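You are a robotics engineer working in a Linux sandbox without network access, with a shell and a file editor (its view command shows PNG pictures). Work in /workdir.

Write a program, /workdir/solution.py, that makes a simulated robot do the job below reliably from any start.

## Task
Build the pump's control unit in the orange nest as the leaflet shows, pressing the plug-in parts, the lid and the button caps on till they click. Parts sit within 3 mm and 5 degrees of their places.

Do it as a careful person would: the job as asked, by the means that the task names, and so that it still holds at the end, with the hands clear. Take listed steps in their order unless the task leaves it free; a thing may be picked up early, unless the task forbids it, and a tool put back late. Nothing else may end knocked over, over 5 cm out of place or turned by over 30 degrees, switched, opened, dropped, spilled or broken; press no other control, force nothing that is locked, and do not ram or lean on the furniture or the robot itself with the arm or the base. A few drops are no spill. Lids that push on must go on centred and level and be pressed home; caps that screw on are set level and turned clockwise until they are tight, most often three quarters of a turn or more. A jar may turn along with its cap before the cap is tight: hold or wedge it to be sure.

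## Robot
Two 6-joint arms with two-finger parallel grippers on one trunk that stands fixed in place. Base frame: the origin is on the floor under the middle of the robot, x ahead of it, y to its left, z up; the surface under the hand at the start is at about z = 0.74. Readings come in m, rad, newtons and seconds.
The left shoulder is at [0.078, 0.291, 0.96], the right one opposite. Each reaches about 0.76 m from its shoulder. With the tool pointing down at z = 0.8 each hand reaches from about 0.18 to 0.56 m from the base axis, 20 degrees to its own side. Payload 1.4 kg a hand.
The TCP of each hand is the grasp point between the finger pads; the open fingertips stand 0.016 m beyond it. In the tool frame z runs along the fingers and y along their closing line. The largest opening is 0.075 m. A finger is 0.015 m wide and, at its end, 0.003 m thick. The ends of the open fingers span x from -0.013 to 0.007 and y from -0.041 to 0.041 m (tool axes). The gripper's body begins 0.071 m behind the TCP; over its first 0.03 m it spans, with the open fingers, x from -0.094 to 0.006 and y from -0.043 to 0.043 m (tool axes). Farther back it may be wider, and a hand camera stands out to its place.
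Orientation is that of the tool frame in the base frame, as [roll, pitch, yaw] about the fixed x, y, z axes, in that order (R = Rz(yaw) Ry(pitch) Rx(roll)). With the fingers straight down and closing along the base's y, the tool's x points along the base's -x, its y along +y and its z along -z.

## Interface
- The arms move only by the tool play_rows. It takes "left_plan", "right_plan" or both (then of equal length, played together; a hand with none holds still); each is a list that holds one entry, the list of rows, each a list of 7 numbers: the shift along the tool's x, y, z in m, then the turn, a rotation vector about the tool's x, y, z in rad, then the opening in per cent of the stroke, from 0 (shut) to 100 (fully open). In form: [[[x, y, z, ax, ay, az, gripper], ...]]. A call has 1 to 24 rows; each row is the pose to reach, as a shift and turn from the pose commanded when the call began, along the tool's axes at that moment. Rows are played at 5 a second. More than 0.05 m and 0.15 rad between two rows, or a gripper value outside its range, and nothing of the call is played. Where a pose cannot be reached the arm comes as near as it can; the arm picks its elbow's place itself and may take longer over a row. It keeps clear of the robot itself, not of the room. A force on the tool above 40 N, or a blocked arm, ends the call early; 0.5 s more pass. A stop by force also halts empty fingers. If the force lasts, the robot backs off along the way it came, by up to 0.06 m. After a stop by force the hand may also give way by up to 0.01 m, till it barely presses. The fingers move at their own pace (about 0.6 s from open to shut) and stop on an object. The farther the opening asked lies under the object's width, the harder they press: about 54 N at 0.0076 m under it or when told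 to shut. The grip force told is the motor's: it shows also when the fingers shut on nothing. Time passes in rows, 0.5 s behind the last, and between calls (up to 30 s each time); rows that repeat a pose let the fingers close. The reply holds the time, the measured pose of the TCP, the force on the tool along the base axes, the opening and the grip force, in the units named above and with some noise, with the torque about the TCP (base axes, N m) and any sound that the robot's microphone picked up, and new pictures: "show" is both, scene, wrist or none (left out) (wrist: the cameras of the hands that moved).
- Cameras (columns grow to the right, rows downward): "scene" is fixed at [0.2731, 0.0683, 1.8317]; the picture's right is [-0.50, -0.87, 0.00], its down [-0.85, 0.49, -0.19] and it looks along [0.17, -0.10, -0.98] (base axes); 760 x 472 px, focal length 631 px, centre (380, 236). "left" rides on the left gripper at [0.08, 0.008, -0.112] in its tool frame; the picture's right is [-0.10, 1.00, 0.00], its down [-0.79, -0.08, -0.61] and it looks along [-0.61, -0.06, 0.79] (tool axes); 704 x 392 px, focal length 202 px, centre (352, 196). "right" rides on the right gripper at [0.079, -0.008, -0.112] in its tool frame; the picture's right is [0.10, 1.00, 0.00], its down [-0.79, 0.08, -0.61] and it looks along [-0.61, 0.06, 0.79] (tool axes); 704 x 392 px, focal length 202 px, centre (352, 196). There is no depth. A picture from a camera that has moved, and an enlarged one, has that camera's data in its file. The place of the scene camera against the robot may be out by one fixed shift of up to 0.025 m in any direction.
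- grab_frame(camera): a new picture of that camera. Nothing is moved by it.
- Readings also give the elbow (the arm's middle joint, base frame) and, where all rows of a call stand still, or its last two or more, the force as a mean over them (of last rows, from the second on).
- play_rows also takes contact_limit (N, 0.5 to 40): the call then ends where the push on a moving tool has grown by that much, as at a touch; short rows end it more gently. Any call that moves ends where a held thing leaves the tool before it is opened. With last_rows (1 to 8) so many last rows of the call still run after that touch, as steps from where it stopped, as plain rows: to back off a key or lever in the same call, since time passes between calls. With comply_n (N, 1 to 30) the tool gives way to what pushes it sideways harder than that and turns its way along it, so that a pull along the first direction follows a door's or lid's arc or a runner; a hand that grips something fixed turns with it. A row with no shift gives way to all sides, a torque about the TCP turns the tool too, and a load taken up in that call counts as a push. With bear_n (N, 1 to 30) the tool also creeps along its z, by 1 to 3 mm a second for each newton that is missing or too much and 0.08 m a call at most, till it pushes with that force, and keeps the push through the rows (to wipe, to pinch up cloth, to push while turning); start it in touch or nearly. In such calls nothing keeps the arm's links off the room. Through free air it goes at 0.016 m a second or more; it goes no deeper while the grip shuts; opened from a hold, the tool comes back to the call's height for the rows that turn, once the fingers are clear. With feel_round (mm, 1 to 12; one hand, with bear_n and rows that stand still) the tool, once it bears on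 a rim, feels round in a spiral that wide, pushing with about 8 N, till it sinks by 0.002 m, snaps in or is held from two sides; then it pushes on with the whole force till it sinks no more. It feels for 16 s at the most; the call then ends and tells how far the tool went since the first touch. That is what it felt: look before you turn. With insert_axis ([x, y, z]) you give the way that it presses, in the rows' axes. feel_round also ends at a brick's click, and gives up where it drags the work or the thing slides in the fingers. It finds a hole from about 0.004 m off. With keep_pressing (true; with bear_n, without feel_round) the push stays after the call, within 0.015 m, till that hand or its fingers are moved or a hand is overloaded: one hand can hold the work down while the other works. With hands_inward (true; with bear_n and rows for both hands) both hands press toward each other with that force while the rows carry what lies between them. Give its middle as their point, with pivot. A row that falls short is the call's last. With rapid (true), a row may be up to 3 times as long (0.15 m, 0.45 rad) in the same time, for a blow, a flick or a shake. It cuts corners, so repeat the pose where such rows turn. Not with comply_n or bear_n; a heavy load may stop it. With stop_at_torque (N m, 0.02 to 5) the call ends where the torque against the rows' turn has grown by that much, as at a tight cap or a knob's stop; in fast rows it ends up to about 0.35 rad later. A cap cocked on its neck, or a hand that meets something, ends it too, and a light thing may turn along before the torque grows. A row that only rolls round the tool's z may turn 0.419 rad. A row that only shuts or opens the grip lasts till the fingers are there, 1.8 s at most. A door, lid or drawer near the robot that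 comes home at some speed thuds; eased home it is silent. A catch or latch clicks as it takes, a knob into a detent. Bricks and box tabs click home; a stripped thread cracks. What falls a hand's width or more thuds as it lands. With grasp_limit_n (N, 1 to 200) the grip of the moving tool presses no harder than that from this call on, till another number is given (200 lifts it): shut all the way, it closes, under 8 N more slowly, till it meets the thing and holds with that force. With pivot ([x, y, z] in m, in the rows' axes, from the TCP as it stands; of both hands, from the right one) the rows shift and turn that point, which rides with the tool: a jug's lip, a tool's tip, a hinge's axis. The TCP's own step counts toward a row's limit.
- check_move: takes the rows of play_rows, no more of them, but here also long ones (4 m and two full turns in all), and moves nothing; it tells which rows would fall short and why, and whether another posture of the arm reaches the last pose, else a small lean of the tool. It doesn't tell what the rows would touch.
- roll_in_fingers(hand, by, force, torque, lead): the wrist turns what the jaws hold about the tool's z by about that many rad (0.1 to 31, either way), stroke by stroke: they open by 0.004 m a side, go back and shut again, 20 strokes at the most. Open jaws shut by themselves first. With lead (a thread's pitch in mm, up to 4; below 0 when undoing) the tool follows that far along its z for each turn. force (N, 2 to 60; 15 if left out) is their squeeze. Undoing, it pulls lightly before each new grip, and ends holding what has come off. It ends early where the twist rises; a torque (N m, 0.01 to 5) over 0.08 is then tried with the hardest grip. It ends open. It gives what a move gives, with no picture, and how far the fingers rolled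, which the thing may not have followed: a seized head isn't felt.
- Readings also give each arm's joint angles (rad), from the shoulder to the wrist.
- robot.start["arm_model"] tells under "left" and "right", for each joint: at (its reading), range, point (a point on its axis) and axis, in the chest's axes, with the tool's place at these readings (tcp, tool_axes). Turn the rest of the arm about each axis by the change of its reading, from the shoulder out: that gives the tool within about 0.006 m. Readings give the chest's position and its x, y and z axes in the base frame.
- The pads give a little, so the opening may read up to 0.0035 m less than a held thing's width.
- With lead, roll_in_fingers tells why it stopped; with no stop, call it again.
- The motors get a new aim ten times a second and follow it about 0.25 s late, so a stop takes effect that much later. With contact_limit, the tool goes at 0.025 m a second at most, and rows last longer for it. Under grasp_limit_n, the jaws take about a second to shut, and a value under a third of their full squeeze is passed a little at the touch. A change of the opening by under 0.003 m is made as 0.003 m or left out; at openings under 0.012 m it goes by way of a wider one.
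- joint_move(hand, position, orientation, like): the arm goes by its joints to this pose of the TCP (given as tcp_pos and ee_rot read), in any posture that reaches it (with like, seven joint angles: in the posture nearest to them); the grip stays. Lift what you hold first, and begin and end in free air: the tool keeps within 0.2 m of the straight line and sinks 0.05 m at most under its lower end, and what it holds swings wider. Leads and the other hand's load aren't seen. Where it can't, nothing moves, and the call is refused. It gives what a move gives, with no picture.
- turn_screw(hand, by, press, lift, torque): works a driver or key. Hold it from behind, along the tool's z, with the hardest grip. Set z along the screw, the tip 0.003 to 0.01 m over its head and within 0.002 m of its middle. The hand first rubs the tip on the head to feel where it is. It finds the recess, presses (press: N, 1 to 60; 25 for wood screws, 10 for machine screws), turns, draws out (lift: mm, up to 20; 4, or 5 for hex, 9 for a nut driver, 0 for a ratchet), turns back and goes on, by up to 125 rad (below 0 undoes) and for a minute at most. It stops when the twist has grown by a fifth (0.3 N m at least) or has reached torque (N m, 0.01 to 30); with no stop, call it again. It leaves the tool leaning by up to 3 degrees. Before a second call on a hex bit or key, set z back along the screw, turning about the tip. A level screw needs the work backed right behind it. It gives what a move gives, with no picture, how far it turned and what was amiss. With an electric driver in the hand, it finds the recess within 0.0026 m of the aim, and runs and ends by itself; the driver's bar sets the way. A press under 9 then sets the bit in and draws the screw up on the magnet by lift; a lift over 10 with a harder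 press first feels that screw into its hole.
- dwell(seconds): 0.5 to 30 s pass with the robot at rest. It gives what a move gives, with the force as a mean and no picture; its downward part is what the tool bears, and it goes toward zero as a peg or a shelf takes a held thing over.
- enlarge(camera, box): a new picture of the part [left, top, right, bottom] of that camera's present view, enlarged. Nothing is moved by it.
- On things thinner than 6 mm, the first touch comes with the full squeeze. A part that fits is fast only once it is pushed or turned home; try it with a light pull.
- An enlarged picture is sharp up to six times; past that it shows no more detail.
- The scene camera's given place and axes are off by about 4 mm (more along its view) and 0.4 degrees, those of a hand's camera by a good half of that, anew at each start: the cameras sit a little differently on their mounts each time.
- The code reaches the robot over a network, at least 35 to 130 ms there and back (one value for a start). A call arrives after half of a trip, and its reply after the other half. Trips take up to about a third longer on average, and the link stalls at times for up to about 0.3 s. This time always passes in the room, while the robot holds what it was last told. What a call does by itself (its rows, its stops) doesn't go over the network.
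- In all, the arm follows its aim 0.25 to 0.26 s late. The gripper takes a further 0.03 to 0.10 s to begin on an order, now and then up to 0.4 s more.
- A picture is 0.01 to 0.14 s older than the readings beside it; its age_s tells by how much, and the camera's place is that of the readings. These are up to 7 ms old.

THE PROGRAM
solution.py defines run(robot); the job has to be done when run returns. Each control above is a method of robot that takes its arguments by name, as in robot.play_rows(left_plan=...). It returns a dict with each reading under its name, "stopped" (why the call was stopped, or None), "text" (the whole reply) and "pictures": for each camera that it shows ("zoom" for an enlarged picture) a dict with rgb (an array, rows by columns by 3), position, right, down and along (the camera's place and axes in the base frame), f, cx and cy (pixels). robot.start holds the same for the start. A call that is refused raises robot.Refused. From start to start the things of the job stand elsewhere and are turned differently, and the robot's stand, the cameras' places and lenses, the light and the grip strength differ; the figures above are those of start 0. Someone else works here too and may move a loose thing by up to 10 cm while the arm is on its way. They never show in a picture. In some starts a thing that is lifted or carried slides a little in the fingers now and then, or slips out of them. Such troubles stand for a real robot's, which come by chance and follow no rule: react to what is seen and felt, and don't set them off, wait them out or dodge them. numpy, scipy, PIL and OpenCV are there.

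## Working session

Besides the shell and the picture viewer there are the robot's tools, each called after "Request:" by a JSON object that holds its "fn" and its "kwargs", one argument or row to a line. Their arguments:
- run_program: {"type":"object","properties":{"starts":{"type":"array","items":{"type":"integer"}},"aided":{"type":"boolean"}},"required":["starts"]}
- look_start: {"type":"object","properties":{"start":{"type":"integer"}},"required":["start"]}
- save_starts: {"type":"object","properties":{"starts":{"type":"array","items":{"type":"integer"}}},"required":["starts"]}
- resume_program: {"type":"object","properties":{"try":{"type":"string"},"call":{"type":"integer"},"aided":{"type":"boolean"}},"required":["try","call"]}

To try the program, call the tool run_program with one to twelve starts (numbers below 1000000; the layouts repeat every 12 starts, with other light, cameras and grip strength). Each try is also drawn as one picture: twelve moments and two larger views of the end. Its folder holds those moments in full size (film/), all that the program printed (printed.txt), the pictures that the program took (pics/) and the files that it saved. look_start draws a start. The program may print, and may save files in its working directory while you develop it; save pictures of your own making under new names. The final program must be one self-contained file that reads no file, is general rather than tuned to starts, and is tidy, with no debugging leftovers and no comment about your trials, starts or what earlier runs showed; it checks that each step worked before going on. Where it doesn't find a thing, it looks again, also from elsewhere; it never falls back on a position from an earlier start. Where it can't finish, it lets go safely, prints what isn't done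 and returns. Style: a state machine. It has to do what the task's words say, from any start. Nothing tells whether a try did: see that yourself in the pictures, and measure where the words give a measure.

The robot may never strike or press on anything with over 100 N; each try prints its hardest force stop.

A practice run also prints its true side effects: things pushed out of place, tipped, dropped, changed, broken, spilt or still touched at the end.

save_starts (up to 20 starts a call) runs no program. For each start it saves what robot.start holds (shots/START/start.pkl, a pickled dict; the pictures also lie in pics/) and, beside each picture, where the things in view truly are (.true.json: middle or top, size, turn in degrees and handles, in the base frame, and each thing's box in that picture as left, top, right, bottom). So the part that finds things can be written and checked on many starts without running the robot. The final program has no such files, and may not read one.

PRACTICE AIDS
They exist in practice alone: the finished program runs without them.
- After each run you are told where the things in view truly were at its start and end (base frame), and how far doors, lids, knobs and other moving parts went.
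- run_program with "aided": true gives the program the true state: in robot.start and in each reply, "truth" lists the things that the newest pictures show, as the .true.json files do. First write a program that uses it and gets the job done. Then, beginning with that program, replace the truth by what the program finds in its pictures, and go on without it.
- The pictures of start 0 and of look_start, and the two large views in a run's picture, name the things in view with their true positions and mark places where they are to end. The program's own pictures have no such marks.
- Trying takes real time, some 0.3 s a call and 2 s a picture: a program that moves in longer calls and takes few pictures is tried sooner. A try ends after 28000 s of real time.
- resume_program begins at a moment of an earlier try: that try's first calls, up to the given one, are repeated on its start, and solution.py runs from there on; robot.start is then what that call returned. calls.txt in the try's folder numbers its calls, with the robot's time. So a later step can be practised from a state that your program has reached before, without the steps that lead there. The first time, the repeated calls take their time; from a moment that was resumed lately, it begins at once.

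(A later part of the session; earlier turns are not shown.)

```bash
cd /workdir; sed -n 296,382p src/7_job.py; cat src/3_parts.py
```

```text
        """Turns the part's pose end for end if its marks say so; tells whether they say anything."""
        part, kind = self.part, self.part.kind
        if not len(kind.marks):
            return True
        other = part.pose @ turned(np.eye(4), (0, math.pi, 0), kind.middle)
        evidence = marks_seen(kind, part.pose, picture, self.around()) - marks_seen(kind, other, picture, self.around())
        if evidence < 0:
            part.pose = other
        return abs(evidence) > 0.6

    def look_for_top(self):
        part, kind = self.part, self.part.kind
        middle = apply(part.pose, kind.middle)
        end = part.pose[:3, 2] * np.sign(part.pose[:3, 2] @ (middle - shoulder(self.arm.side)))
        for way in (1, -1):
            if self.view(middle, 0.21, unit(0.8 * way * end * (1, 1, 0) - UP)):
                picture = self.find_again()
                if picture is None:
                    return self.lost
                if self.top_known(picture):
                    break
        return self.choose

    def find_again(self):
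        """Refines the pose of the part where it was last seen; returns the picture, or None if it isn't there."""
        part, kind = self.part, self.part.kind
        picture = self.arm.zoom(apply(part.pose, kind.corners), 0.012)
        guesses = [turned(part.pose, UP * angle * DEG, apply(part.pose, kind.middle)) for angle in (0, -6, 6, -14, 14)]
        best = (0, None)
        for T in [part.pose] + search(alone(kind), guesses, picture, self.around(), 0.012)[:2]:
            T, share = fit_part(kind, T, picture, self.around(), (6, 6, 0.8, 0.5, 0.5, 10), 3 * MM)
            score = share * ramp(colour_match(kind, T, picture, self.around()), 0.1, 0.35)
            best = max(best, (score, T), key=lambda found: found[0])
        if best[0] < SURE - 0.03 * min(part.tries.get('plans', 0), 4):
            return None
        part.pose = best[1]
        return picture

    def lost(self):
        """The part isn't where it should be: look for it round about."""
        part = self.part
        point = np.r_[apply(part.pose, part.kind.middle)[:2], BENCH]
        self.arm.load, self.in_hand, part.pose, part.refuted = np.zeros((0, 3)), None, None, []
        part.leads = [point]
        if self.view(point, 0.36):
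            self.take_stock([(self.arm.frame(), self.arm.fingers())], [part])
            part.leads.sort(key=lambda lead: np.linalg.norm(lead - point) > 0.13)
        return self.choose

    # -------- states: fetching

    def plan(self):
        part = self.part
        part.count('plans', 16)
        self.step = plan_step(part.kind, rested(part.kind, part.pose), self.seat(self.nest), self.arms, self.relief())
        if self.step is None:
            return self.fetch
        part.pose = self.step.source
        return self.pick

    def fetch(self):
        """Plans to bring the part nearer in any grip, or first a neighbour that is in the way."""
        part = self.part
        part.count('fetches', 6)
        lying = [other for other in self.parts.values() if other.place is None and other.pose is not None]
        for self.part in sorted(lying, key=lambda other: np.linalg.norm((other.pose - part.pose)[:3, 3])):
            self.step = plan_pinch(part.kind, part.pose, self.arms, self.relief((part.kind.solids, part.pose)))
            if self.step:
                part.vetted = self.part is part
                return self.pick if self.part is part else self.fetch
        return self.choose

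    def pick(self):
        part, step, arm = self.part, self.step, self.step.arm
        self.use(arm)
        arm.opening = WIDEST
        arm.travel(arm.joints(step.source @ step.grip), self.level())
        if self.find_again() is None:
            return self.lost
        change = to_twist(inv(step.source) @ part.pose)
        if np.linalg.norm(change[:3]) > 6 * MM or np.linalg.norm(change[3:]) > 8 * DEG:
            part.vetted = False
            return self.choose
        goal = part.pose @ step.grip
        arm.opening = min(step.width + WIDER_TO_PICK, WIDEST)
        arm.go_straight(arm.joints(shifted(goal, 0.02 * UP)), 0.6)
        arm.settle(shifted(goal, 0.02 * UP), PAD, (2, 2, 4, 1.5, 1.5, 1.5), tries=3)


# ---------------------------------------------------------------- the parts (mm)

ROUND = 24
ON_ANY_FACE = (('x', 90), ('y', 90), ('x', 180))
ON_SIDE_OR_TOP = (('y', 90), ('x', 180))


class Kind:
    """A sort of part. Its origin is the middle of its underside.

    turns:  how many turns about z look alike
    rests:  the turns from upright in which it can also lie
    holds:  pairs of faces to pinch: closing axis, middle, size along x, y, z
    levels: heights over the origin that the fingers may have to stay above
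    marks:  patterned patches that tell top from bottom: middle and two half sides
    entry:  how far it goes down from the first touch to its seat
    play:   how far off it may come down and still be led in
    crown:  the height of its top's middle, if it is pressed home till it clicks
    """

    def __init__(self, colour, solids, turns=1, rests=(), holds=(), levels=(), marks=(), entry=0.0, play=1.2, crown=0):
        self.colour, self.solids, self.crown, self.clicks = colour, solids, crown * MM, crown > 0
        self.holds, self.levels = holds, np.array(levels) * MM
        self.marks, self.entry, self.play = np.array(marks) * MM, entry * MM, play
        self.corners = corners_of(solids)
        self.lo, self.hi = self.corners.min(0), self.corners.max(0)
        self.middle = np.r_[0, 0, (crown * MM if marks else self.hi[2]) / 2]
        self.radius = np.linalg.norm(self.corners - self.middle, axis=1).max()
        self.large, self.round = self.radius > 0.05, turns == ROUND
        self.turns = np.array([pose(rot('z', 2 * math.pi * k / turns)) for k in range(turns)])
        self.rests = []
        for axis, angle in (('x', 0), *rests):
            R = rot(axis, angle * DEG)
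            self.rests.append(pose(R, np.r_[-(R @ self.middle)[:2], -(self.corners @ R[2]).min()]))

    def placed(self, rest, point, yaw):
        """Its pose when it rests over a point."""
        return pose(rot('z', yaw), point) @ rest

    def nearest_alike(self, T, other):
        """The pose that looks like T and is turned most like the other."""
        turn = inv(T) @ other
        angle, step = math.atan2(turn[1, 0], turn[0, 0]), 2 * math.pi / len(self.turns)
        return T @ pose(rot('z', angle if self.round else step * round(angle / step)))

    def headings(self, rest, step):
        """The yaws that look different in this rest."""
        period = 2 * math.pi / (len(self.turns) if abs(rest[2, 2]) > 0.9 else 1)
        return np.arange(0, period - 1e-6, period if self.round and abs(rest[2, 2]) > 0.9 else step)


def plug(colour, size, marks, more=()):
    x, y, z = size
    return Kind(colour, [Block(colour, (-x / 2, x / 2), (-y / 2, y / 2), (0, z), bevel=0.58), *more], 2, ON_ANY_FACE,
                [(axis, (0, 0, z / 2), size) for axis in range(3)], (9.5, z - 8), marks, 7, crown=z)


def button_cap(colour):
    return Kind(colour, pin(colour, (0, 0), 8, (0, 11.8), (1.2, 1.3)), ROUND, ON_SIDE_OR_TOP,
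                [(1, (0, 0, 6), (5, 16, 12)), (2, (0, 0, 6), (12, 12, 12))], (2.5, 4),
                [((0, 0, 0), (0, 4.5, 0), (4.5, 0, 0))], 8, crown=12)


def case_solids():
    solids = [Block('black', (-68, 68), (-52, 52), (0, 3.4)),
              *frame('black', (0, 0), (65, 49), (3.4, 19.3), 3, (1.2, 1.3)),
              *frame('white', (-52, 0), (7.3, 30.3), (3.4, 12.5), 2.2, (1.0, 1.15)),
              *pin('white', (54, 36), 3.55, (8.2, 17.5), (1.5, 1.7)),
              *pin('white', (-33, -36), 2.55, (8.2, 17.5), (1.5, 1.7))]
    return solids + [Drum('black', at, 6.4, (3.4, 8.2)) for at in ((54, 36), (54, -36), (-33, 36), (-33, -36), (10.5, 0))]


def board_solids():
    solids = [Block('green', (-51.5, 51.5), (-45, 45), (0, 1.8)),
              Block('yellow', (-11.6, 10.6), (-18.1, 2.1), (1.8, 25.7), bevel=1),
              Block('black', (-12.9, 11.9), (-12, -4), (1.8, 27), bevel=0.6),
              *frame('white', (33.5, -27), (10.25,), (1.8, 8.7), 2.75, (0.8, 0.2))]
    for at, inner in (((-24.5, -34), (11.2, 6.7)), ((35.5, 12), (12.2, 6.2)), ((-12.5, 28), (16.2, 6.2))):
        solids += frame('white', at, inner, (1.8, 8.85), 2.2, (0.8, 0.2))
    return solids


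def lid_solids():
    solids = [Block('blue', (-68, 68), (-52, 52), (6, 35)),
              Block('blue', (-64.6, 64.6), (-48.6, 48.6), (0, 6)),
              *frame('blue', (-2, 28), (21.9, 12.95), (35, 45.9), 2.1),
              Block('hidden', (-23.9, 19.9), (15.05, 40.95), (35, 44)),
              Block('black', (-61.8, 61.8), (-46.8, 2.8), (35, 35.2)),
              Block('hidden', (26, 50), (52, 71), (9, 33))]
    return solids + [piece for x in (-45, -15, 15, 45) for piece in pin('white', (x, -20), 3.55, (35, 43), (0.9, 1.3))]


def sink_solids():
    fins = [Block('mirror', (-7, 7), (y - 0.95, y + 0.95), (0, 32)) for y in np.linspace(-29.05, 29.05, 11)]
    return [Block('mirror', (-2, 2), (-30, 30), (0, 32))] + fins


NEST = Kind('orange', [Block('metal', (-97, 97), (-77, 77), (-8.4, 0), bevel=0.5),
                       *frame('orange', (0, 0), (68.6, 52.6), (0, 9.9), 8, (2, 2.1))], 2)
CASE = Kind('black', case_solids(), levels=(11.5, 13), entry=10, play=2.6,
            holds=[(0, (66.5, 0, 12), (3, 30, 14.6)), (0, (-66.5, 0, 12), (3, 30, 14.6)),
                   (1, (8, 50.5, 12), (30, 3, 14.6)), (1, (8, -50.5, 12), (30, 3, 14.6))])
FIN_PITCH = 5.81 * MM
SINK = Kind('mirror', sink_solids(), 2, (('y', 90),), levels=(19, 23), entry=9.1,
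            holds=[(0, (0, 0, 16), (14, 30, 32)), (1, (0, 0, 16), (14, 60, 32))])
BOARD = Kind('green', board_solids(), levels=(11.5, 15), entry=9.3, play=1.9,
             holds=[(0, (-0.5, -8, 14), (24.8, 8, 25)), (1, (-0.5, -8, 14), (22, 20.2, 23))])
CAPACITOR = Kind('navy', [Drum('navy', (0, 0), 9.2, (0, 0.9), flare=0.8), *pin('navy', (0, 0), 10, (0.9, 29.9), (1, 1)),
                          Drum('mirror', (0, 0), 7.9, (29.9, 30))], ROUND, ON_SIDE_OR_TOP,
                 [(1, (0, 0, 15), (5, 20, 28)), (2, (0, 0, 15), (14, 14, 30))], (12, 20),
                 [((0, 0, 30), (4.5, 0, 0), (0, 4.5, 0))], 7, crown=30)
RELAY = plug('orange', (22, 13, 24), [((0, -6.5, 16.5), (8, 0, 0), (0, 0, 4)), ((0, 6.5, 16.5), (0, 0, 4), (8, 0, 0))])
FUSE = plug('brown', (24, 12, 19), [((0, 0, 19), (9, 0, 0), (0, 2.5, 0))],
            [Block('mirror', (-10, 10), (-2.2, 2.2), (19, 20.6), flare=(0, 0, -1.1, -1.1))])
DISPLAY = Kind('black', [Block('black', (-16, 16), (-5.9, 5.9), (0, 23), bevel=0.5),
                         Block('white', (-19.9, 19.9), (-10.9, 10.9), (23, 33.7)),
                         Block('black', (-19.9, 19.9), (-10.9, 10.9), (33.7, 33.85))],
               2, (('x', 77.5), ('y', 80), ('x', 180)), levels=(16, 22), entry=7, crown=34,
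               holds=[(0, (0, 0, 28.4), (40, 22, 10.8)), (1, (0, 0, 28.4), (24, 22, 10.8))])
LID = Kind('blue', lid_solids(), levels=(35.5, 37), entry=6, play=1.6, crown=35,
           holds=[(0, (-2, 25, 40.5), (48, 24, 11)), (1, (0, 28, 40.5), (30, 30, 11))])
RED_CAP, YELLOW_CAP, WHITE_CAP = map(button_cap, ('red', 'yellow', 'white'))

# The leaflet's steps: name, kind, what it goes on, and where. x runs to the robot's right, y away from it.
LEAFLET = (
    ('case', CASE, 'nest', (0, 0, 0)),
    ('heat sink', SINK, 'case', (-52, 0, 3.4)),
    ('board', BOARD, 'case', (10.5, 0, 8.2)),
    ('capacitor', CAPACITOR, 'board', (33.5, -27, 1.8)),
    ('relay', RELAY, 'board', (-24.5, -34, 1.8)),
    ('fuse carrier', FUSE, 'board', (35.5, 12, 1.8)),
    ('display', DISPLAY, 'board', (-12.5, 28, 1.8)),
    ('lid', LID, 'case', (0, 0, 14)),
    ('red cap', RED_CAP, 'lid', (-45, -20, 35.2)),
    ('yellow cap', YELLOW_CAP, 'lid', (-15, -20, 35.2)),
    ('first white cap', WHITE_CAP, 'lid', (15, -20, 35.2)),
    ('second white cap', WHITE_CAP, 'lid', (45, -20, 35.2)),
)
```

```bash
cd /workdir; cat src/6_plan.py; cat src/4_vision.py
```

```text
# ---------------------------------------------------------------- planning

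PAD = np.array([-0.002, 0, 0.009])
WIDER_TO_PICK, WIDER_TO_RELEASE = 0.015, 0.009
REGRIP_COST = 2.5
LEEWAY = 1.3 * MM
REGRIP_SPOTS = ((0.37, 0.3), (0.34, 0), (0.37, -0.3))


def furniture(nest, points):
    """Heights over the bench to keep above: the leaflet and cartons behind the nest, and the bench's edges."""
    x, y, _ = np.moveaxis(apply(inv(nest), points), -1, 0)
    leaflet = np.clip(2 * (y - 0.195), 0, 0.3) * (np.abs(x) < 0.23)
    return np.maximum(leaflet, np.maximum(0.16 * (y > 0.26), 0.02 * ((points[..., 0] < 0.19) | (np.abs(x) > 0.67))))


def bench_grid(cell):
    x, y = np.meshgrid(np.arange(0.1, 0.9, cell), np.arange(-0.75, 0.75, cell), indexing='ij')
    return np.stack([x, y, np.full(x.shape, BENCH)], -1)


class Relief:
    """The height of everything on the bench, in cells of a millimetre."""

    GRID = bench_grid(MM)

    def __init__(self, nest, bodies):
        self.exact = (BENCH + furniture(nest, self.GRID)).astype(np.float32)
        for solids, T in bodies:
            corners = apply(T, corners_of(solids))
            (i0, j0), (i1, j1) = self.cell(corners.min(0)), self.cell(corners.max(0))
            cells = self.GRID[i0:i1 + 1, j0:j1 + 1]
            eye = T[:3, 3] + 100 * UP
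            rays = unit(cells.reshape(-1, 3) - eye)
            heights = (eye[2] + rays[:, 2] * cast([(solids, T)], eye, rays)[0]).reshape(cells.shape[:2])
            self.exact[i0:i1 + 1, j0:j1 + 1] = np.maximum(self.exact[i0:i1 + 1, j0:j1 + 1], heights)
        self.grown = np.array([cv2.dilate(self.exact, cv2.getStructuringElement(cv2.MORPH_ELLIPSE, (n, n)))
                               for n in (5, 15)])

    def cell(self, points):
        index = np.rint((points[..., :2] - self.GRID[0, 0, :2]) / MM).astype(int)
        return np.clip(index, 0, np.array(self.exact.shape) - 1)

    def clearance(self, tools, openings):
        """The least spare room under the fingertips, and under the rest of the gripper."""
        far = HULL_MARGINS > 3.5 * MM
        tips, rest = np.empty((2, len(tools)))
        for first in range(0, len(tools), 2000):
            some = slice(first, first + 2000)
            T = tools[some]
            points = HULL @ T[:, :3, :3].transpose(0, 2, 1) + T[:, None, :3, 3]
            points += HULL_SIDES[:, None] * (T[:, :3, 1] * openings[some, None] / 2)[:, None]
            index = self.cell(points)
            spare = points[..., 2] - HULL_MARGINS - self.grown[far.astype(int), index[..., 0], index[..., 1]]
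            tips[some], rest[some] = spare[:, ~far].min(1), spare[:, far].min(1)
        return tips, rest

    def free_spots(self, radius, wishes):
        """A clear spot on the bench near each wished one."""
        free = cv2.distanceTransform((self.exact < BENCH + MM).astype(np.uint8), cv2.DIST_L2, 5)[::10, ::10] * MM
        cells, spots = self.GRID[::10, ::10], []
        for wish in wishes:
            merit = np.minimum(free - radius, 0.09) - 0.3 * np.linalg.norm(cells[..., :2] - wish, axis=-1)
            reach = np.hypot(cells[..., 0] - shoulder(1)[0], np.abs(cells[..., 1]) - shoulder(1)[1])
            merit -= 2 * (free < radius + 0.015) + (np.abs(reach - 0.36) > 0.14)
            spots.append(cells[np.unravel_index(merit.argmax(), merit.shape)])
        return spots


@functools.cache
def grips_for(kind):
    """Ways to hold a part: tool poses in its frame, widths and costs.

    For each direction of the fingers it keeps the firmest pinches that stay clear of two
    floors at once, a floor being the bench in one of the part's rests or one of its levels."""
    pad = np.array([(x, 0, z) for z in np.arange(0, 15.7, 1.5) for x in np.arange(4.75, -7 - 0.85 * (15.7 - z), -1.5)]) * MM
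    floors = [(rest @ pose(rot('z', half)))[2] for rest in kind.rests for half in (0, math.pi)]
    floors = np.array(floors + [(0, 0, 1, -level) for level in kind.levels])
    pairs = np.array(list(itertools.combinations_with_replacement(range(len(floors)), 2)))
    tools, widths, costs = [], [], []
    for axis, middle, size in kind.holds:
        middle, size = np.array(middle) * MM, np.array(size) * MM
        closing, a, b = np.roll(np.eye(3), -axis, axis=0)
        along_a, along_b = (np.linspace(-1, 1, 15) * (size @ e / 2 + 2 * MM) for e in (a, b))
        offsets = (along_a[:, None, None] * a + along_b[:, None] * b).reshape(-1, 3)
        for angle, flip in itertools.product(np.arange(0, 360, 5) * DEG, (1, -1)):
            z = math.cos(angle) * a + math.sin(angle) * b
            R = np.c_[np.cross(flip * closing, z), flip * closing, z]
            touch = offsets[:, None] + (pad - PAD) @ R.T
            inside = (np.abs(touch) <= size / 2).all(2)
            count = np.maximum(inside.sum(1), 1)
            off_centre = np.linalg.norm((touch * inside[..., None]).sum(1), axis=1) / count
            cost = np.where(count >= 15, 35 / count + off_centre / 0.015, np.inf)
            tcp = middle + offsets - R @ PAD
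            lowest = (hull(size[axis] + WIDER_TO_PICK) @ R.T @ floors[:, :3].T - HULL_MARGINS[:, None]).min(0)
            clear = (tcp @ floors[:, :3].T + floors[:, 3] + lowest > 0.2 * MM).T
            table = np.where(clear[pairs[:, 0]] & clear[pairs[:, 1]], cost, np.inf)
            for k in set(table.argmin(1)[np.isfinite(table.min(1))]):
                points = np.array([hull(size[axis] + wider) for wider in (WIDER_TO_PICK, WIDER_TO_RELEASE)]) @ R.T + tcp[k]
                if all((solid.distance(points) > np.minimum(HULL_MARGINS, 4 * MM)).all() for solid in kind.solids):
                    tools.append(pose(R, tcp[k]))
                    widths.append(size[axis])
                    costs.append(cost[k])
    return np.array(tools), np.array(widths), np.array(costs)


def effort(arm, tools, openings, relief, leeway):
    """How awkward tool poses are for an arm: infinite where it can't reach them or would touch something."""
    cost = strain(arm.rough_joints(tools))
    some = np.flatnonzero(np.isfinite(cost))
    tips, rest = relief.clearance(tools[some], openings[some])
    cost[some] += np.where(np.minimum(tips, rest) + leeway[some] >= 0, 1.5 * ramp(rest, 0.012, 0) ** 2, np.inf)
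    cost[some] += 1.5 * (room(arm.rough_joints(shifted(tools[some], 0.03 * UP))).min(1) < 0.04)
    return cost + 0.5 * (np.arccos(np.clip(-tools[:, 2, 2], -1, 1)) / (45 * DEG)) ** 2


class Step:
    """One carry: the arm and grip, the part's pose at each end, and whether it ends at the seat."""

    def __init__(self, arm, grip, width, source, target, final):
        self.arm, self.grip, self.width = arm, grip, width
        self.source, self.target, self.final = source, target, final


def grip_costs(kind, poses, arms, relief, holding=None, inserting=False):
    """For poses of a part that rest alike: the costs by pose, arm and grip, and which of its turns gives them."""
    grips, widths, _ = grips_with(kind, holding)
    up = (poses[0] @ kind.turns[:, None] @ grips)[..., 2, :]
    low = up[..., 3] + (up[..., :3] @ HULL[::7].T).min(-1)
    turn, grip = np.nonzero((np.abs(up[..., 1]) < 0.2) & (up[..., 2] < -0.4) & (low > BENCH))
    tools = (poses[:, None] @ kind.turns[turn] @ grips[grip]).reshape(-1, 4, 4)
    openings = np.tile(np.minimum(widths[grip] + (WIDER_TO_RELEASE if inserting else WIDER_TO_PICK), WIDEST), len(poses))
    leeway = np.tile(LEEWAY * (grip == len(grips_for(kind)[0])), len(poses))
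    tilt, sight = np.arccos(np.clip(-tools[:, 2, :3] @ np.array([UP, unit(PAD - CAMERA)]).T, -1, 1)).T
    extra = inserting * (7 * (tilt / (45 * DEG)) ** 2 + 1.5 * (sight / (70 * DEG)) ** 2)
    costs = np.full((len(poses), len(arms), len(kind.turns), len(grips)), np.inf, np.float32)
    for k, arm in enumerate(arms):
        costs[:, k, turn, grip] = (effort(arm, tools, openings, relief, leeway) + extra).reshape(len(poses), -1)
    return costs.min(2), costs.argmin(2)


def grips_with(kind, holding):
    """The grips for a part, and last the one that holds it now, if any."""
    if holding is None:
        return grips_for(kind)
    return [np.concatenate([known, [made]]) for known, made in zip(grips_for(kind), (holding.grip, holding.width, 0.5))]


def plan_step(kind, source, seat, arms, relief, holding=None):
    """The first carry of the cheapest series that brings a part to its seat, or None.

    holding is a Step whose grip is made already."""
    grips, widths, firmness = grips_with(kind, holding)
    start, start_turn = grip_costs(kind, source[None], arms, relief, holding)
    if holding:
        start[:], start_turn[:] = np.inf, 0
        start[0, arms.index(holding.arm), -1] = 0
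    targets, (ends, turns) = seat[None], grip_costs(kind, seat[None], arms, relief, holding, True)
    onward = np.zeros(1)
    if not (start + ends + firmness).min() < (ends + firmness).min() + REGRIP_COST + 1:
        spots = relief.free_spots(kind.radius, REGRIP_SPOTS)
        for rest in kind.rests:
            poses = np.array([kind.placed(rest, spot, yaw) for spot in spots for yaw in kind.headings(rest, 20 * DEG)])
            costs, best = grip_costs(kind, poses, arms, relief, holding)
            targets, ends, turns = np.r_[targets, poses], np.r_[ends, costs], np.r_[turns, best]
        onward = np.r_[0, np.full(len(targets) - 1, np.inf)]
        for _ in range(5):
            carried = (ends + onward[:, None, None]).min(0) + firmness
            if holding:
                carried[:, -1] = np.inf
            onward[1:] = REGRIP_COST + (ends[1:] + carried).min((1, 2))
    total = start + firmness + ends + onward[:, None, None]
    target, arm, grip = np.unravel_index(total.argmin(), total.shape)
    if np.isinf(total[target, arm, grip]):
        return None
    return Step(arms[arm], grips[grip], widths[grip], source @ kind.turns[start_turn[0, arm, grip]],
                targets[target] @ kind.turns[turns[target, arm, grip]], target == 0)


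def leaning_tools(step):
    """Tool orientations with a level closing line, and the lowest point of the fingertips in each."""
    leans, yaws = np.array(list(itertools.product(range(-10, 57, step), range(0, 360, step)))).T
    R = Rotation.from_euler('yz', np.c_[-leans, yaws], degrees=True).as_matrix() @ DOWN
    return R, np.outer(np.clip(leans, -6, 5), (MM, 0, 0)) + (0, 0, 15.7 * MM)


def poses_of(R, points):
    T = np.tile(np.eye(4), (len(R), 1, 1))
    T[:, :3, :3], T[:, :3, 3] = R, points
    return T


def plan_pinch(kind, source, arms, relief):
    """A Step without a target that just takes hold of a part, even askew, or None. The relief includes the part."""
    R, tips = leaning_tools(3)
    closing, best = R[:, :, 1] @ source[:3, :3], (np.inf, None)
    for (_, middle, size), arm, rise in itertools.product(kind.holds, arms, (-4, -1, 2)):
        middle = apply(source, np.array(middle) * MM)
        widths = np.abs(closing) @ size * MM if kind.large else np.ptp(closing @ kind.corners.T, axis=1)
        tools = poses_of(R, middle + rise * MM * UP - R[:, :, 2] * (1, 1, 0) * 0.009 - UP * (R[:, 2] * tips).sum(1)[:, None])
        costs = effort(arm, tools, widths + WIDER_TO_PICK, relief, 0 * widths) + 0.3 * rise
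        costs += 4 * np.abs(closing).sum(1) + np.where(widths + WIDER_TO_PICK > WIDEST, np.inf, 0)
        k = costs.argmin()
        if costs[k] < best[0]:
            best = costs[k], Step(arm, inv(source) @ tools[k], widths[k], source, None, False)
    return best[1]


def plan_push(point, arms, relief):
    """The arm, its shut fingers' lowest point and the tool's pose for pressing on a point, or None."""
    R, tips = leaning_tools(5)
    tools, zeros = poses_of(R, point - (R @ tips[..., None])[..., 0]), np.zeros(len(R))
    costs = np.array([effort(arm, tools, zeros, relief, zeros) + 12 * (1 + R[:, 2, 2]) for arm in arms])
    arm, best = np.unravel_index(costs.argmin(), costs.shape)
    return (arms[arm], tips[best], tools[best]) if np.isfinite(costs.min()) else None


def rested(kind, T):
    """The pose put exactly on the bench, if it is nearly so."""
    ups = np.array([(rest @ turn)[2, :3] for rest in kind.rests for turn in kind.turns])
    up = T[:3, :3] @ ups[np.argmax(ups @ T[2, :3])]
    level = turned(T, np.cross(up, UP), apply(T, kind.middle))
    height = apply(level, kind.corners)[:, 2].min() - BENCH
    return shifted(level, -height * UP) if up[2] > math.cos(10 * DEG) and height < 6 * MM else T


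def viewpoints(arm, point, distance, level, nest):
    """Postures from which the camera sees a point ahead of the fingers: joints, lines of sight and costs."""
    angles = np.array(list(itertools.product(range(-105, 106, 15), range(-40, 41, 10), range(-60, 21, 8))))
    toward = point - shoulder(arm.side)
    R = rot('z', math.atan2(toward[1], toward[0])) @ Rotation.from_euler('zxy', angles, degrees=True).as_matrix() @ DOWN
    sight = R @ rot('y', -15 * DEG)[:, 2]
    tools = poses_of(R, point - distance * sight - R @ CAMERA)
    q = arm.rough_joints(tools)
    points = hull(WIDEST)[::5] @ R.transpose(0, 2, 1) + tools[:, None, :3, 3]
    floor = level if nest is None else np.maximum(level, BENCH + 0.04 + furniture(nest, points + (0.02, 0, 0)))
    good = np.isfinite(strain(q)) & (q[:, 2] > 38 * DEG) & (sight[:, 2] < -0.55)
    good &= (points[..., 2] > floor).all(1) & (points[..., 0] > 0.17).all(1)
    return q[good], sight[good], strain(q[good])


# ---------------------------------------------------------------- pictures

BENCH_COLOUR = np.array(LOOKS['bench'][0], np.float32)
TONES = np.array([(0.45, 0.45, 0.45), (1, 0, -1), (-1.4, 2.8, -1.4)], np.float32).T

# Hue, its tolerance (degrees) and the least saturation of the coloured parts.
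HUES = {'orange': (22, 9, 0.45), 'green': (138, 35, 0.2), 'yellow': (51, 8, 0.68), 'red': (358, 10, 0.35),
        'brown': (14, 13, 0.22), 'navy': (228, 16, 0.4), 'blue': (194, 16, 0.3)}


class Picture:
    """A picture with its camera's pose."""

    def __init__(self, rgb, T, f, cx, cy):
        self.rgb, self.T, self.f = rgb, T, f
        self.centre = np.array([cx, cy], float)
        self.size = np.array(rgb.shape[1::-1])
        self.eye = T[:3, 3]

    def project(self, points):
        p = (points - self.eye) @ self.T[:3, :3]
        return self.centre + self.f * p[..., :2] / np.maximum(p[..., 2:], 1e-3)

    def rays(self, uv):
        flat = (np.atleast_2d(uv) - self.centre) / self.f
        return unit(np.c_[flat, np.ones(len(flat))] @ self.T[:3, :3].T)

    def contains(self, uv, margin=2):
        return ((uv > margin) & (uv < self.size - margin)).all(-1)

    def grain(self, points):
        """Metres to a pixel at these points."""
        return np.maximum((points - self.eye) @ self.T[:3, 2], 0.02) / self.f

    def sample(self, uv):
        return cv2.remap(self.rgb, (uv - 0.5).astype(np.float32), None, cv2.INTER_LINEAR,
                         borderMode=cv2.BORDER_REPLICATE)

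    def reduced(self, by):
        if by <= 1:
            return self
        w, h = self.size // by
        rgb = cv2.resize(self.rgb[:h * by, :w * by], (w, h), interpolation=cv2.INTER_AREA)
        return Picture(rgb, self.T, self.f / by, *(self.centre / by))

    def covered(self, bodies):
        """The pixels that these bodies fill, with a margin."""
        mask = np.zeros(self.rgb.shape[:2], np.uint8)
        for solids, T in bodies:
            for solid in solids:
                corners = apply(T, solid.corners)
                if self.grain(corners).min() > 0.02 / self.f:
                    cv2.fillConvexPoly(mask, cv2.convexHull(self.project(corners).astype(np.int32)), 1)
        return cv2.dilate(mask, np.ones((7, 7), np.uint8))


def tone(rgb):
    """Brightness, warmth and greenness. The last two count more, since shadows and glare change them less."""
    return np.log(rgb + 15.0) @ TONES


def shade(colour, normal):
    """The colour that a face is expected to have."""
    up = np.where(normal.any(1), np.clip(normal[:, 2], 0, 1), 1)[:, None]
    return TOPS[colour] * up + SIDES[colour] * (1 - up)


def likeness(rgb, colour):
    """How much each pixel looks like a colour, from 0 to 1."""
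    hue, saturation, value = cv2.split(cv2.cvtColor(rgb, cv2.COLOR_RGB2HSV))
    if colour == 'black':
        return np.maximum(ramp(saturation, 0.28, 0.18) * ramp(value, 150, 115), ramp(value, 60, 42))
    if colour == 'white':
        return ramp(saturation, 0.25, 0.15) * ramp(value, 130, 175)
    if colour == 'mirror':
        return np.maximum(ramp(saturation, 0.33, 0.22), ramp(value, 100, 70))
    middle, tolerance, least = HUES[colour]
    like = ramp(np.abs((hue - middle + 180) % 360 - 180), tolerance + 4, tolerance - 2)
    like *= ramp(saturation, least - 0.07, least + 0.07)
    if colour in ('orange', 'brown'):
        like *= ramp(value + 200 * saturation, *((260, 300) if colour == 'orange' else (310, 270)))
    return like


def stripes(rgb):
    """How finely striped a picture is at each pixel, from 0 to 1."""
    grey, patch = np.log(rgb[..., 1] + 15), np.ones((5, 5), np.uint8)
    depth = cv2.morphologyEx(grey, cv2.MORPH_CLOSE, patch) - cv2.morphologyEx(grey, cv2.MORPH_OPEN, patch)
    return ramp(cv2.medianBlur(depth, 5), 0.08, 0.3)


def spot(kind, picture, grid, valid):
    """Blobs of a part's colour and size over a grid of bench points: (strength, point), strongest first."""
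    cell = np.linalg.norm(grid[0, 1] - grid[0, 0])
    grid = grid + UP * (kind.hi[2] - kind.lo[2]) * (0.7 if kind is SINK else 0.5)
    like = (stripes(picture.rgb) if kind is SINK else likeness(picture.rgb, kind.colour)) * valid
    like = cv2.remap(like.astype(np.float32), (picture.project(grid) - 0.5).astype(np.float32), None, cv2.INTER_LINEAR)
    size = kind.radius / cell
    blob = cv2.GaussianBlur(like, (0, 0), 0.5 * size)
    far = int(1.8 * size)
    ring = np.zeros((2 * far + 1,) * 2, np.uint8)
    for angle in np.arange(24) * math.pi / 12:
        ring[far + round(far * math.sin(angle)), far + round(far * math.cos(angle))] = 1
    strength = blob - 0.9 * cv2.dilate(blob, ring)
    peaks = (blob == cv2.dilate(blob, np.ones((far, far), np.uint8))) & (strength > 0.03)
    return sorted(zip(strength[peaks], grid[peaks]), key=lambda lead: -lead[0])


# ---------------------------------------------------------------- fitting solids to pictures

class Edges:
    """The edges that a picture should show of a group of bodies at pose T, and the change of colour across each."""

    def __init__(self, group, T, picture, others, step):
        points, tangents = [], []
        for solids, place in group:
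            eye = apply(inv(T @ place), picture.eye)
            lines = [piece.outline(eye, step) for solid in solids for piece in (solid, solid.hole) if piece]
            points.append(apply(place, np.concatenate([p for line in lines for p in line[0]])))
            tangents.append(np.concatenate([t for line in lines for t in line[1]]) @ place[:3, :3].T)
        points, tangents = np.concatenate(points), np.concatenate(tangents)
        bevel = max(solid.bevel for solids, _ in group for solid in solids)
        bodies = [(solids, T @ place) for solids, place in group] + others
        world = apply(T, points)
        keep = np.flatnonzero(picture.contains(picture.project(world)))
        sight = world[keep] - picture.eye
        clear = cast(bodies, picture.eye, unit(sight))[0] > np.linalg.norm(sight, axis=1) - 0.6 * MM - 3 * bevel
        keep, sight = keep[clear], sight[clear]
        along = tangents[keep] @ T[:3, :3].T
        across = np.cross(unit(sight), along)
        steep = np.linalg.norm(across, axis=1) > 0.25
        across = unit(across) * (0.3 * MM + 0.5 * bevel)
        (_, normal_a, a), (_, normal_b, b) = (cast(bodies, picture.eye, unit(sight + s * across)) for s in (-1, 1))
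        change = tone(shade(b, normal_b)) - tone(shade(a, normal_a))
        hidden = (a == COLOURS.index('hidden')) | (b == COLOURS.index('hidden'))
        good = steep & ~hidden & (np.linalg.norm(change, axis=1) > 0.2)
        self.picture, self.points, self.change = picture, points[keep[good]], change[good]
        self.mirrored = ((a == COLOURS.index('mirror')) | (b == COLOURS.index('mirror')))[good]
        world = world[keep[good]]
        self.uv = picture.project(world)
        run = unit(picture.project(world + along[good] * 1e-4) - self.uv)
        self.normal = np.c_[-run[:, 1], run[:, 0]]
        towards = picture.project(world + across[good]) - self.uv
        self.normal *= np.sign((self.normal * towards).sum(1))[:, None]

    def find(self, reach):
        """Keeps the best few steps in colour within `reach` pixels across each edge."""
        offsets = np.arange(-reach - 3, reach + 4)
        line = self.uv[:, None] + offsets[None, :, None] * self.normal[:, None]
        run = (self.normal[:, ::-1] * [1, -1])[:, None]
        profile = sum(self.picture.sample(line + k * run) for k in (-1.2, 0, 1.2)) / 3
        slope = np.linalg.norm(profile[:, 3:-1] - profile[:, 1:-3], axis=2)
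        before, here, after = slope[:, :-2], slope[:, 1:-1], slope[:, 2:]
        change = tone(profile[:, 5:-1]) - tone(profile[:, 1:-5])
        size, wanted = np.linalg.norm(change, axis=2), np.linalg.norm(self.change, axis=1)[:, None]
        agree = np.maximum((unit(change) * unit(self.change)[:, None]).sum(2), 0.75 * self.mirrored[:, None])
        strength = np.clip((size - 0.06) / (0.05 + 0.35 * wanted), 0, 1) * (0.08 + 0.92 * agree ** 2)
        strength *= (here > before) & (here >= after)
        place = offsets[3:-3] + 0.5 * (before - after) / np.minimum(before + after - 2 * here, -1e-6)
        best = np.argsort(-strength, axis=1)[:, :4]
        self.places = np.take_along_axis(place, best, 1)
        self.strengths = np.take_along_axis(strength, best, 1)

    def misfit(self, T, spread):
        """Distances in pixels to the likeliest steps, their weights, and their rates with T's twist."""
        picture = self.picture
        p = (apply(T, self.points) - picture.eye) @ picture.T[:3, :3]
        uv = picture.centre + picture.f * p[:, :2] / p[:, 2:]
        gaps = self.places - ((uv - self.uv) * self.normal).sum(1)[:, None]
        weights = self.strengths / (1 + (gaps / spread) ** 2) ** 2
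        pick = np.arange(len(p)), weights.argmax(1)
        pull = np.c_[self.normal, -(self.normal * p[:, :2]).sum(1) / p[:, 2]] * picture.f / p[:, 2:]
        pull = pull @ picture.T[:3, :3].T @ T[:3, :3]
        return gaps[pick], weights[pick], np.c_[pull, np.cross(self.points, pull)]


def alone(kind):
    return [(kind.solids, np.eye(4))]


def measure(group):
    """The middle of a group of bodies, and its diagonal."""
    corners = np.concatenate([apply(place, corners_of(solids)) for solids, place in group])
    return (corners.min(0) + corners.max(0)) / 2, np.linalg.norm(np.ptp(corners, axis=0))


def fit(group, T, picture, others, doubt, reach, axes=np.eye(3)):
    """Pulls a group's edges onto the picture's from up to `reach` metres off.

    doubt is how far T may be out: three shifts in mm and three turns in degrees, along `axes`.
    Returns the pose and the share of the expected edges that were found."""
    middle, diagonal = measure(group)
    into = axes.T @ T[:3, :3]
    scale = np.block([[into, into @ np.cross(middle, np.eye(3))], [np.zeros((3, 3)), into]])
    scale /= (np.array(doubt) * np.repeat([MM, DEG], 3))[:, None]
    prior, expected = scale.T @ scale, inv(T)
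    while True:
        last = reach <= MM
        centre = apply(T, middle)
        view = picture.reduced(int(reach / picture.grain(centre) / 7))
        grain = view.grain(centre)
        edges = Edges(group, T, view, others, diagonal / (70 if last else 40))
        if len(edges.points) < 12:
            return T, 0.0
        edges.find(max(3, int(reach / grain + 1)))
        for part in (0.7, 0.5, 0.35, 0.25, 0.25, 0.25):
            spread = max(part * reach / grain, 1.2)
            apart, found, J = edges.misfit(T, spread)
            weight = found * min(1, 30 / len(found)) / (0.25 * spread) ** 2
            pull = J.T @ (apart * weight) - prior @ to_twist(expected @ T)
            T = T @ from_twist(np.linalg.solve(J.T @ (J * weight[:, None]) + prior, pull))
        if last:
            return T, edges.misfit(T, max(0.5 * MM / grain, 1.2))[1].mean()
        reach = max(reach / 2.5, MM)


def fit_part(kind, T, picture, others, doubt, reach, axes=np.eye(3)):
    """Like fit, for one part. The heat sink also fits fairly well a fin too far, so its neighbours are tried."""
    setting = picture, others, doubt, reach, axes
    best = fit(alone(kind), T, *setting)
    for fins in (0.5, -0.5, 1, -1, 1, -1) if kind is SINK and np.linalg.norm(T[:3, 1] @ axes * doubt[:3]) > 2 else ():
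        other = fit(alone(kind), best[0] @ pose(None, (0, fins * FIN_PITCH, 0)), *setting)
        best = other if other[1] > best[1] + 0.01 else best
    return best


def search(group, guesses, picture, others, reach):
    """Slides each guessed pose over the picture by up to `reach` metres; returns the poses, best first."""
    middle, diagonal = measure(group)
    centre = apply(guesses[0], middle)
    picture = picture.reduced(int(min(diagonal / 32, 2.5 * MM) / picture.grain(centre) + 0.5))
    radius = int(reach / picture.grain(centre)) + 1
    image = cv2.GaussianBlur(tone(picture.rgb), (0, 0), 0.8)
    slope = np.concatenate([cv2.Sobel(image, cv2.CV_32F, *d) / 8 for d in ((1, 0), (0, 1))], axis=2)
    slope /= np.sqrt((slope ** 2).sum(2, keepdims=True) + 0.05 ** 2)
    slope = np.pad(slope, ((radius, radius), (radius, radius), (0, 0)))
    width = 2 * radius + 1
    away = np.hypot(*np.mgrid[-radius:radius + 1, -radius:radius + 1]) / radius
    results = []
    for T in guesses:
        edges = Edges(group, T, picture, others, diagonal / 20)
        if len(edges.points) < 8:
            continue
        wanted = (edges.normal[:, :, None] * unit(edges.change)[:, None]).reshape(-1, 6).astype(np.float32)
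        score = sum(slope[v:v + width, u:u + width] @ w for (u, v), w in zip(edges.uv.astype(int), wanted))
        score = score / (len(wanted) + 8) - 0.05 * away ** 2
        v, u = np.unravel_index(score.argmax(), score.shape)
        centre = apply(T, middle)
        ray = picture.rays(picture.project(centre) + [u - radius, v - radius])[0]
        reached = (centre[2] - picture.eye[2]) / ray[2] if ray[2] < -0.3 else np.linalg.norm(centre - picture.eye)
        results.append((score[v, u], shifted(T, picture.eye + reached * ray - centre)))
    return [T for _, T in sorted(results, key=lambda result: -result[0])]


def colour_match(kind, T, picture, others):
    """How well the part's main colour fills its faces in the picture without spilling over the bench round them."""
    uv = picture.project(apply(T, kind.corners))
    low, high, border = uv.min(0), uv.max(0), 0.25 * np.ptp(uv, axis=0).max()
    uv = np.stack(np.meshgrid(*np.linspace(low - border, high + border, 40).T), -1).reshape(-1, 2)
    uv = uv[picture.contains(uv)]
    if not len(uv):
        return 0.0
    rays = picture.rays(uv)
    (reach, _, colour), blocked = cast([(kind.solids, T)], picture.eye, rays), cast(others, picture.eye, rays)[0]
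    mine = (colour == COLOURS.index(kind.colour)) & (reach < blocked)
    like = likeness(picture.sample(uv[None]), kind.colour)[0]
    return like[mine].sum() / (mine.sum() + 1 + like[np.isinf(reach) & np.isinf(blocked)].sum())


def marks_seen(kind, T, picture, others):
    """Above 0 where the marks that should face the camera show a pattern, below 0 where they are plain."""
    evidence = 0.0
    a, b = np.meshgrid(*[np.linspace(-1, 1, 40)] * 2)
    for middle, u, v in kind.marks:
        points = apply(T, middle + np.outer(a, u) + np.outer(b, v))
        sight = points - picture.eye
        uv = picture.project(points)
        seen = picture.contains(uv) & (cast(others, picture.eye, unit(sight))[0] > np.linalg.norm(sight, axis=1))
        if seen.mean() > 0.6 and unit(sight.mean(0)) @ T[:3, :3] @ unit(np.cross(u, v)) < -0.3:
            brightness, warmth, _ = tone(picture.sample(uv[seen][None])[0]).T
            slope = np.c_[a.ravel(), b.ravel(), np.ones(a.size)][seen]
            brightness -= slope @ np.linalg.lstsq(slope, brightness, rcond=None)[0]
            contrast = np.ptp(np.percentile(brightness, (3, 97)))
            pattern = ramp(warmth.mean(), -0.25, -0.08) if kind is CAPACITOR else ramp(contrast, 0.15, 0.35)
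            evidence += 2 * pattern - 1
    return evidence


def recognise(kind, point, picture, others, reach, doubt=(20, 20, 3, 1, 1, 20)):
    """Tries every rest and heading of a part near a point on the bench; returns its pose and a score from 0 to 1."""
    step = (7.5 if kind.radius > 0.03 else 15) * DEG
    guesses = [kind.placed(rest, point, yaw) for rest in kind.rests for yaw in kind.headings(rest, step)]
    found = search(alone(kind), guesses, picture, others, reach)[:4 if kind.large else 24]
    found = found[:5] + sorted(found[5:], key=lambda T: -colour_match(kind, T, picture, others))[:5]
    best = (-1, guesses[0], 0.0)
    for T in found:
        T, share = fit_part(kind, T, picture, others, doubt, (7 if kind.large else 2.5) * MM)
        match = colour_match(kind, T, picture, others)
        merit = share + 0.4 * match + 0.08 * marks_seen(kind, T, picture, others)
        best = max(best, (merit, T, share * ramp(match, 0.1, 0.35)), key=lambda option: option[0])
    return best[1:]
```

```bash
cd /workdir; cat dev/tr.sh; cat dev/ins.py; cat dev/lg.py; grep -n "capacitor" runs/022_start14/trace.txt | head -60 | cut -c1-80 | awk '{printf "%s | ", $0} END {print ""}' | fold -w 200
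```

```text
#!/bin/bash
# tr.sh RUN from to [exclude-pattern]
awk -v a=${2:-0} -v b=${3:-99999} '/^\[/{c=substr($1,2)+0} c>=a&&c<=b' /workdir/runs/$1/trace.txt | grep -v "${4:-^      fit\|^      >}" | grep -v 'choose' | sed -E 's/^\[([0-9]+) [0-9]+s [0-9]+r\] ([a-z_]+).*/\n\1 \2/; s/ +/ /g; s/\[ /[/g; s/ \]/]/g; s/([0-9]\.[0-9])[0-9]/\1/g; s/ False//; s/; the commanded pose is now the measured one//' | tr '\n' '|' | sed -E 's/\|\|/\n/g; s/\| /; /g' | awk '{ if (length($0)<22) printf "%s, ", $0; else print }' | cut -c1-${W:-330}
# ins.py RUN name: truth just before each insert and after its presses
import sys,pickle,re,numpy as np
np.set_printoptions(precision=1,suppress=True,linewidth=200)
run,name=sys.argv[1:3]
log,truth=pickle.load(open(f'/workdir/runs/{run}/log.pkl','rb'));L={l[0]:l for l in log}
def at(n):
    for k in range(n,n-4,-1):
        for t in L[k][3].get('truth',[]) or []:
            if name in t['name']: return f"{(np.array(t['centre'])*1000).round().astype(int)} y{t['yaw']:.0f} t{t.get('tilt')}"
for line in open(f'/workdir/runs/{run}/trace.txt'):
    m=re.match(r'\[(\d+) .*\] insert (.*)',line)
    if m and name in m.group(2): n=int(m.group(1));print(n,at(n),'|',at(n+1),'|',at(n+2))
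import sys,pickle,numpy as np
np.set_printoptions(precision=1,suppress=True,linewidth=200)
log,truth=pickle.load(open(f'/workdir/runs/{sys.argv[1]}/log.pkl','rb'))
a,b=int(sys.argv[2]),int(sys.argv[3]);name=sys.argv[4] if len(sys.argv)>4 else None
for n,what,kw,r in log:
    if not a<=n<=b: continue
    h='left' if 'left_plan' in kw or kw.get('camera')=='left' or kw.get('hand')=='left' else 'right'
    s=f'{n} {what[:4]} {h[0]}'
    if what=='play_rows':
        rows=kw[h+'_plan'][0]
        s+=f' n={len(rows)} g={rows[-1][6]*.75:.0f} {np.array(r[h+"_tcp_pos"])*1000} F{np.array(r[h+"_contact_force"]).round().astype(int)} w={r[h+"_gripper_width"]*1000:.1f} {(r["stopped"] or "")[:60]}'
    for t in r.get('truth',[]) or []:
        if name and name in t['name']: s+=f' | {np.array(t["centre"])*1000} yaw {t["yaw"]} tilt {t.get("tilt")}'
    print(s)
29:[59 130s 125r] look capacitor | 31:[61 137s 130r] choose capacitor | 106:[145 314s 319r] look capacitor | 108:[147 323s 326r] look_for_top capacitor | 110:[149 328s 331r] choose capacitor | 201:[28
7 598s 592r] plan capacitor | 203:[287 598s 593r] pick capacitor | 205:[299 626s 610r] carry capacitor | 207:[303 635s 619r] set_down capacitor | 208:[310 649s 630r] choose capacitor | 209:[310 649s 6
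30r] plan capacitor | 211:[310 649s 630r] pick capacitor | 213:[322 672s 645r] carry capacitor | 215:[326 680s 655r] replan capacitor | 217:[326 680s 655r] carry capacitor | 219:[328 685s 660r] set_do
wn capacitor | 220:[335 700s 671r] choose capacitor | 221:[335 700s 671r] plan capacitor | 223:[335 700s 671r] pick capacitor | 225:[344 715s 682r] carry capacitor | 227:[347 721s 688r] replan capacit
or | 229:[347 721s 689r] carry capacitor | 231:[349 726s 695r] set_down capacitor | 232:[356 740s 705r] choose capacitor | 233:[356 740s 705r] plan capacitor | 235:[356 740s 705r] pick capacitor | 237
:[366 758s 717r] carry capacitor | 239:[369 763s 724r] replan capacitor | 241:[369 763s 724r] put_aside capacitor | 242:[370 768s 728r] set_down capacitor | 243:[383 794s 751r] look capacitor | 245:[3
86 798s 754r] choose capacitor | 246:[386 798s 754r] plan capacitor | 248:[386 798s 755r] pick capacitor | 250:[404 837s 780r] carry capacitor | 252:[407 844s 788r] replan capacitor | 254:[407 844s 78
9r] carry capacitor | 256:[409 849s 794r] set_down capacitor | 257:[419 870s 812r] choose capacitor | 258:[419 870s 812r] plan capacitor | 260:[419 870s 812r] pick capacitor | 262:[430 890s 826r] carr
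y capacitor | 264:[433 895s 832r] replan capacitor | 266:[433 895s 833r] carry capacitor | 268:[435 900s 840r] set_down capacitor | 269:[442 915s 851r] choose capacitor | 270:[442 915s 851r] plan capa
citor | 272:[442 915s 851r] pick capacitor | 274:[452 933s 863r] carry capacitor | 276:[455 938s 870r] replan capacitor | 278:[455 938s 870r] put_aside capacitor | 279:[456 943s 876r] set_down capacit
or | 280:[463 957s 886r] look capacitor | 282:[465 959s 889r] choose capacitor | 283:[465 959s 889r] plan capacitor | 285:[465 959s 889r] pick capacitor | 287:[476 983s 905r] carry capacitor | 289:[47
9 990s 915r] replan capacitor | 291:[479 990s 916r] carry capacitor | 293:[481 995s 922r] set_down capacitor | 
```

```bash
cd /workdir; W=220 dev/tr.sh 022_start14 287 370; python3 dev/lg.py 022_start14 320 330 capac; python3 dev/lg.py 022_start14 343 349 capac
```

```text
|287 plan; right w=20 [305 -284 761] tilt -40 q [-31 38 136 21 40 -70] -> bench up=1.0 [337 -10 757] tilt 50 q [36 33 137 -32 31 25]
287 pick, 299 carry, 303 set_down, 310 plan; right w=20 [337 2 762] tilt -0 q [49 51 81 48 2 24] -> SEAT [493 -42 780] tilt 0 q [25 61 59 61 2 -102]
310 pick, 322 carry, 326 replan; right w=20 [337 1 760] tilt 1 q [49 51 82 47 3 24] -> bench up=1.0 [338 0 760] tilt 1 q [42 49 86 44 2 -44]
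326 carry, 328 set_down, 335 plan; right w=20 [336 0 762] tilt 0 q [42 49 85 46 2 -44] -> SEAT [493 -42 780] tilt 0 q [25 61 59 61 2 -102]
335 pick, 344 carry, 347 replan; right w=20 [335 0 761] tilt 1 q [42 49 86 45 2 -44] -> bench up=1.0 [338 0 761] tilt 1 q [42 49 86 45 2 -44]
347 carry, 349 set_down, 356 plan; right w=20 [336 -2 762] tilt 0 q [42 49 85 46 2 -44] -> SEAT [493 -42 780] tilt 0 q [25 61 59 61 2 -102]
356 pick, 366 carry, 369 replan; right w=20 [335 -2 761] tilt 1 q [42 49 86 45 2 -44] -> SEAT [492 -41 779] tilt 1 q [25 61 58 61 2 -102]
369 put_aside, 370 set_down|, 
320 play r n=7 g=35 [333.9  -1.9 762.4] F[1 2 0] w=34.7  | [337.   1. 755.] yaw -105.0 tilt 0
321 play r n=4 g=0 [334.   -2.1 762.4] F[1 1 0] w=18.7  | [337.   1. 755.] yaw -105.0 tilt 1
322 play r n=6 g=0 [332.   -3.2 782.8] F[1 1 1] w=18.7  | [335.   0. 775.] yaw -105.0 tilt 1
323 play r n=7 g=0 [331.5  -3.7 832.5] F[ 1  1 -1] w=18.7  | [334.   0. 825.] yaw -105.0 tilt 0
324 play r n=24 g=0 [492.1 -46.4 832.5] F[-2  0  0] w=18.7  | [491. -46. 825.] yaw 103.0 tilt 1
325 play r n=1 g=0 [492.4 -46.8 832.6] F[-1 -1  0] w=18.7  | [491. -46. 825.] yaw 103.0 tilt 1
326 enla r | [491. -46. 825.] yaw 103.0 tilt 1
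327 play r n=14 g=0 [334.8  -2.6 829.6] F[ 0  0 -1] w=18.6  | [339.  -3. 821.] yaw 178.0 tilt 1
328 enla r | [339.  -3. 821.] yaw 178.0 tilt 1
329 play r n=8 g=0 [336.4   0.2 768.8] F[ 1 -1  1] w=18.6  | [340.   0. 761.] yaw 178.0 tilt 1
330 play r n=7 g=0 [335.7  -0.8 767.5] F[-1  0  0] w=18.6  | [340.  -2. 759.] yaw 178.0 tilt 1
343 play r n=4 g=0 [335.   -3.4 764.9] F[0 1 0] w=18.6  | [338.  -4. 755.] yaw 178.0 tilt 0
344 play r n=6 g=0 [333.7  -4.4 784.8] F[1 2 0] w=18.6  | [336.  -4. 774.] yaw 178.0 tilt 0
345 play r n=7 g=0 [332.6  -5.7 830.9] F[-1  0 -1] w=18.6  | [335.  -5. 820.] yaw 178.0 tilt 1
346 play r n=14 g=0 [492.2 -46.7 832.5] F[-1  0  0] w=18.6  | [491. -46. 823.] yaw 101.0 tilt 1
347 enla r | [491. -46. 823.] yaw 101.0 tilt 1
348 play r n=14 g=0 [335.2  -4.8 830.3] F[ 2  1 -1] w=18.6  | [339.  -6. 820.] yaw 175.0 tilt 1
349 enla r | [339.  -6. 820.] yaw 175.0 tilt 1
```

```bash
cd /workdir; grep -l "left the tool" runs/*/trace.txt runs/*/printed.txt 2>/dev/null; grep -h "left the tool" runs/*/trace.txt | cut -c1-200; python3 dev/lg.py 022_start15 93 102 case; ls runs/022_start15 | grep -v "pkl" ; grep -i -h "slip\|slid\|drop" runs/02[23]*/*.txt | grep -v "^      >" | cut -c1-200 | head
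```

```text
runs/022_start14/trace.txt
runs/022_start15/trace.txt
      > 118 stopped in row 9 (left hand): the held thing left the tool; the commanded pose is now the measured one
move interrupted: stopped in row 9 (left hand): the held thing left the tool; the commanded pose is now the measured one
      > 177 stopped in row 13 (left hand): the held thing left the tool; the commanded pose is now the measured one
move interrupted: stopped in row 13 (left hand): the held thing left the tool; the commanded pose is now the measured one
      > 98 stopped in row 10 (left hand): the held thing left the tool; the commanded pose is now the measured one
move interrupted: stopped in row 10 (left hand): the held thing left the tool; the commanded pose is now the measured one
93 play l n=7 g=18 [331.9 276.6 772.8] F[-1  0  0] w=17.3  | [290. 307. 750.] yaw -119.0 tilt 0
94 play l n=7 g=18 [330.1 275.8 773.3] F[0 0 0] w=17.3  | [290. 307. 750.] yaw -119.0 tilt 0
95 play l n=4 g=0 [330.2 275.9 773.4] F[1 0 0] w=2.0  | [290. 307. 750.] yaw -119.0 tilt 0
96 play l n=6 g=0 [330.  276.3 790.6] F[ 0  0 -1] w=2.0  | [290. 306. 765.] yaw -119.0 tilt 2
97 play l n=7 g=0 [331.2 276.3 840.4] F[ 0  1 -1] w=2.0  | [291. 306. 814.] yaw -119.0 tilt 2
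98 play l n=12 g=0 [559.5 119.1 850. ] F[-2  1  0] w=0.0 stopped in row 10 (left hand): the held thing left the tool; | [493. 199. 765.] yaw -116.0 tilt 7
99 play l n=4 g=0 [573.   88.8 846. ] F[-3  0  0] w=0.0  | [493. 199. 765.] yaw -116.0 tilt 7
100 enla l | [493. 199. 765.] yaw -116.0 tilt 7
101 enla l | [493. 199. 765.] yaw -116.0 tilt 7
102 play l n=8 g=0 [570.4  88.8 790.3] F[ 3 -1  0] w=0.0  | [493. 199. 765.] yaw -116.0 tilt 7
calls.txt
film
film.png
pics
printed.txt
solution.py
trace.txt
```

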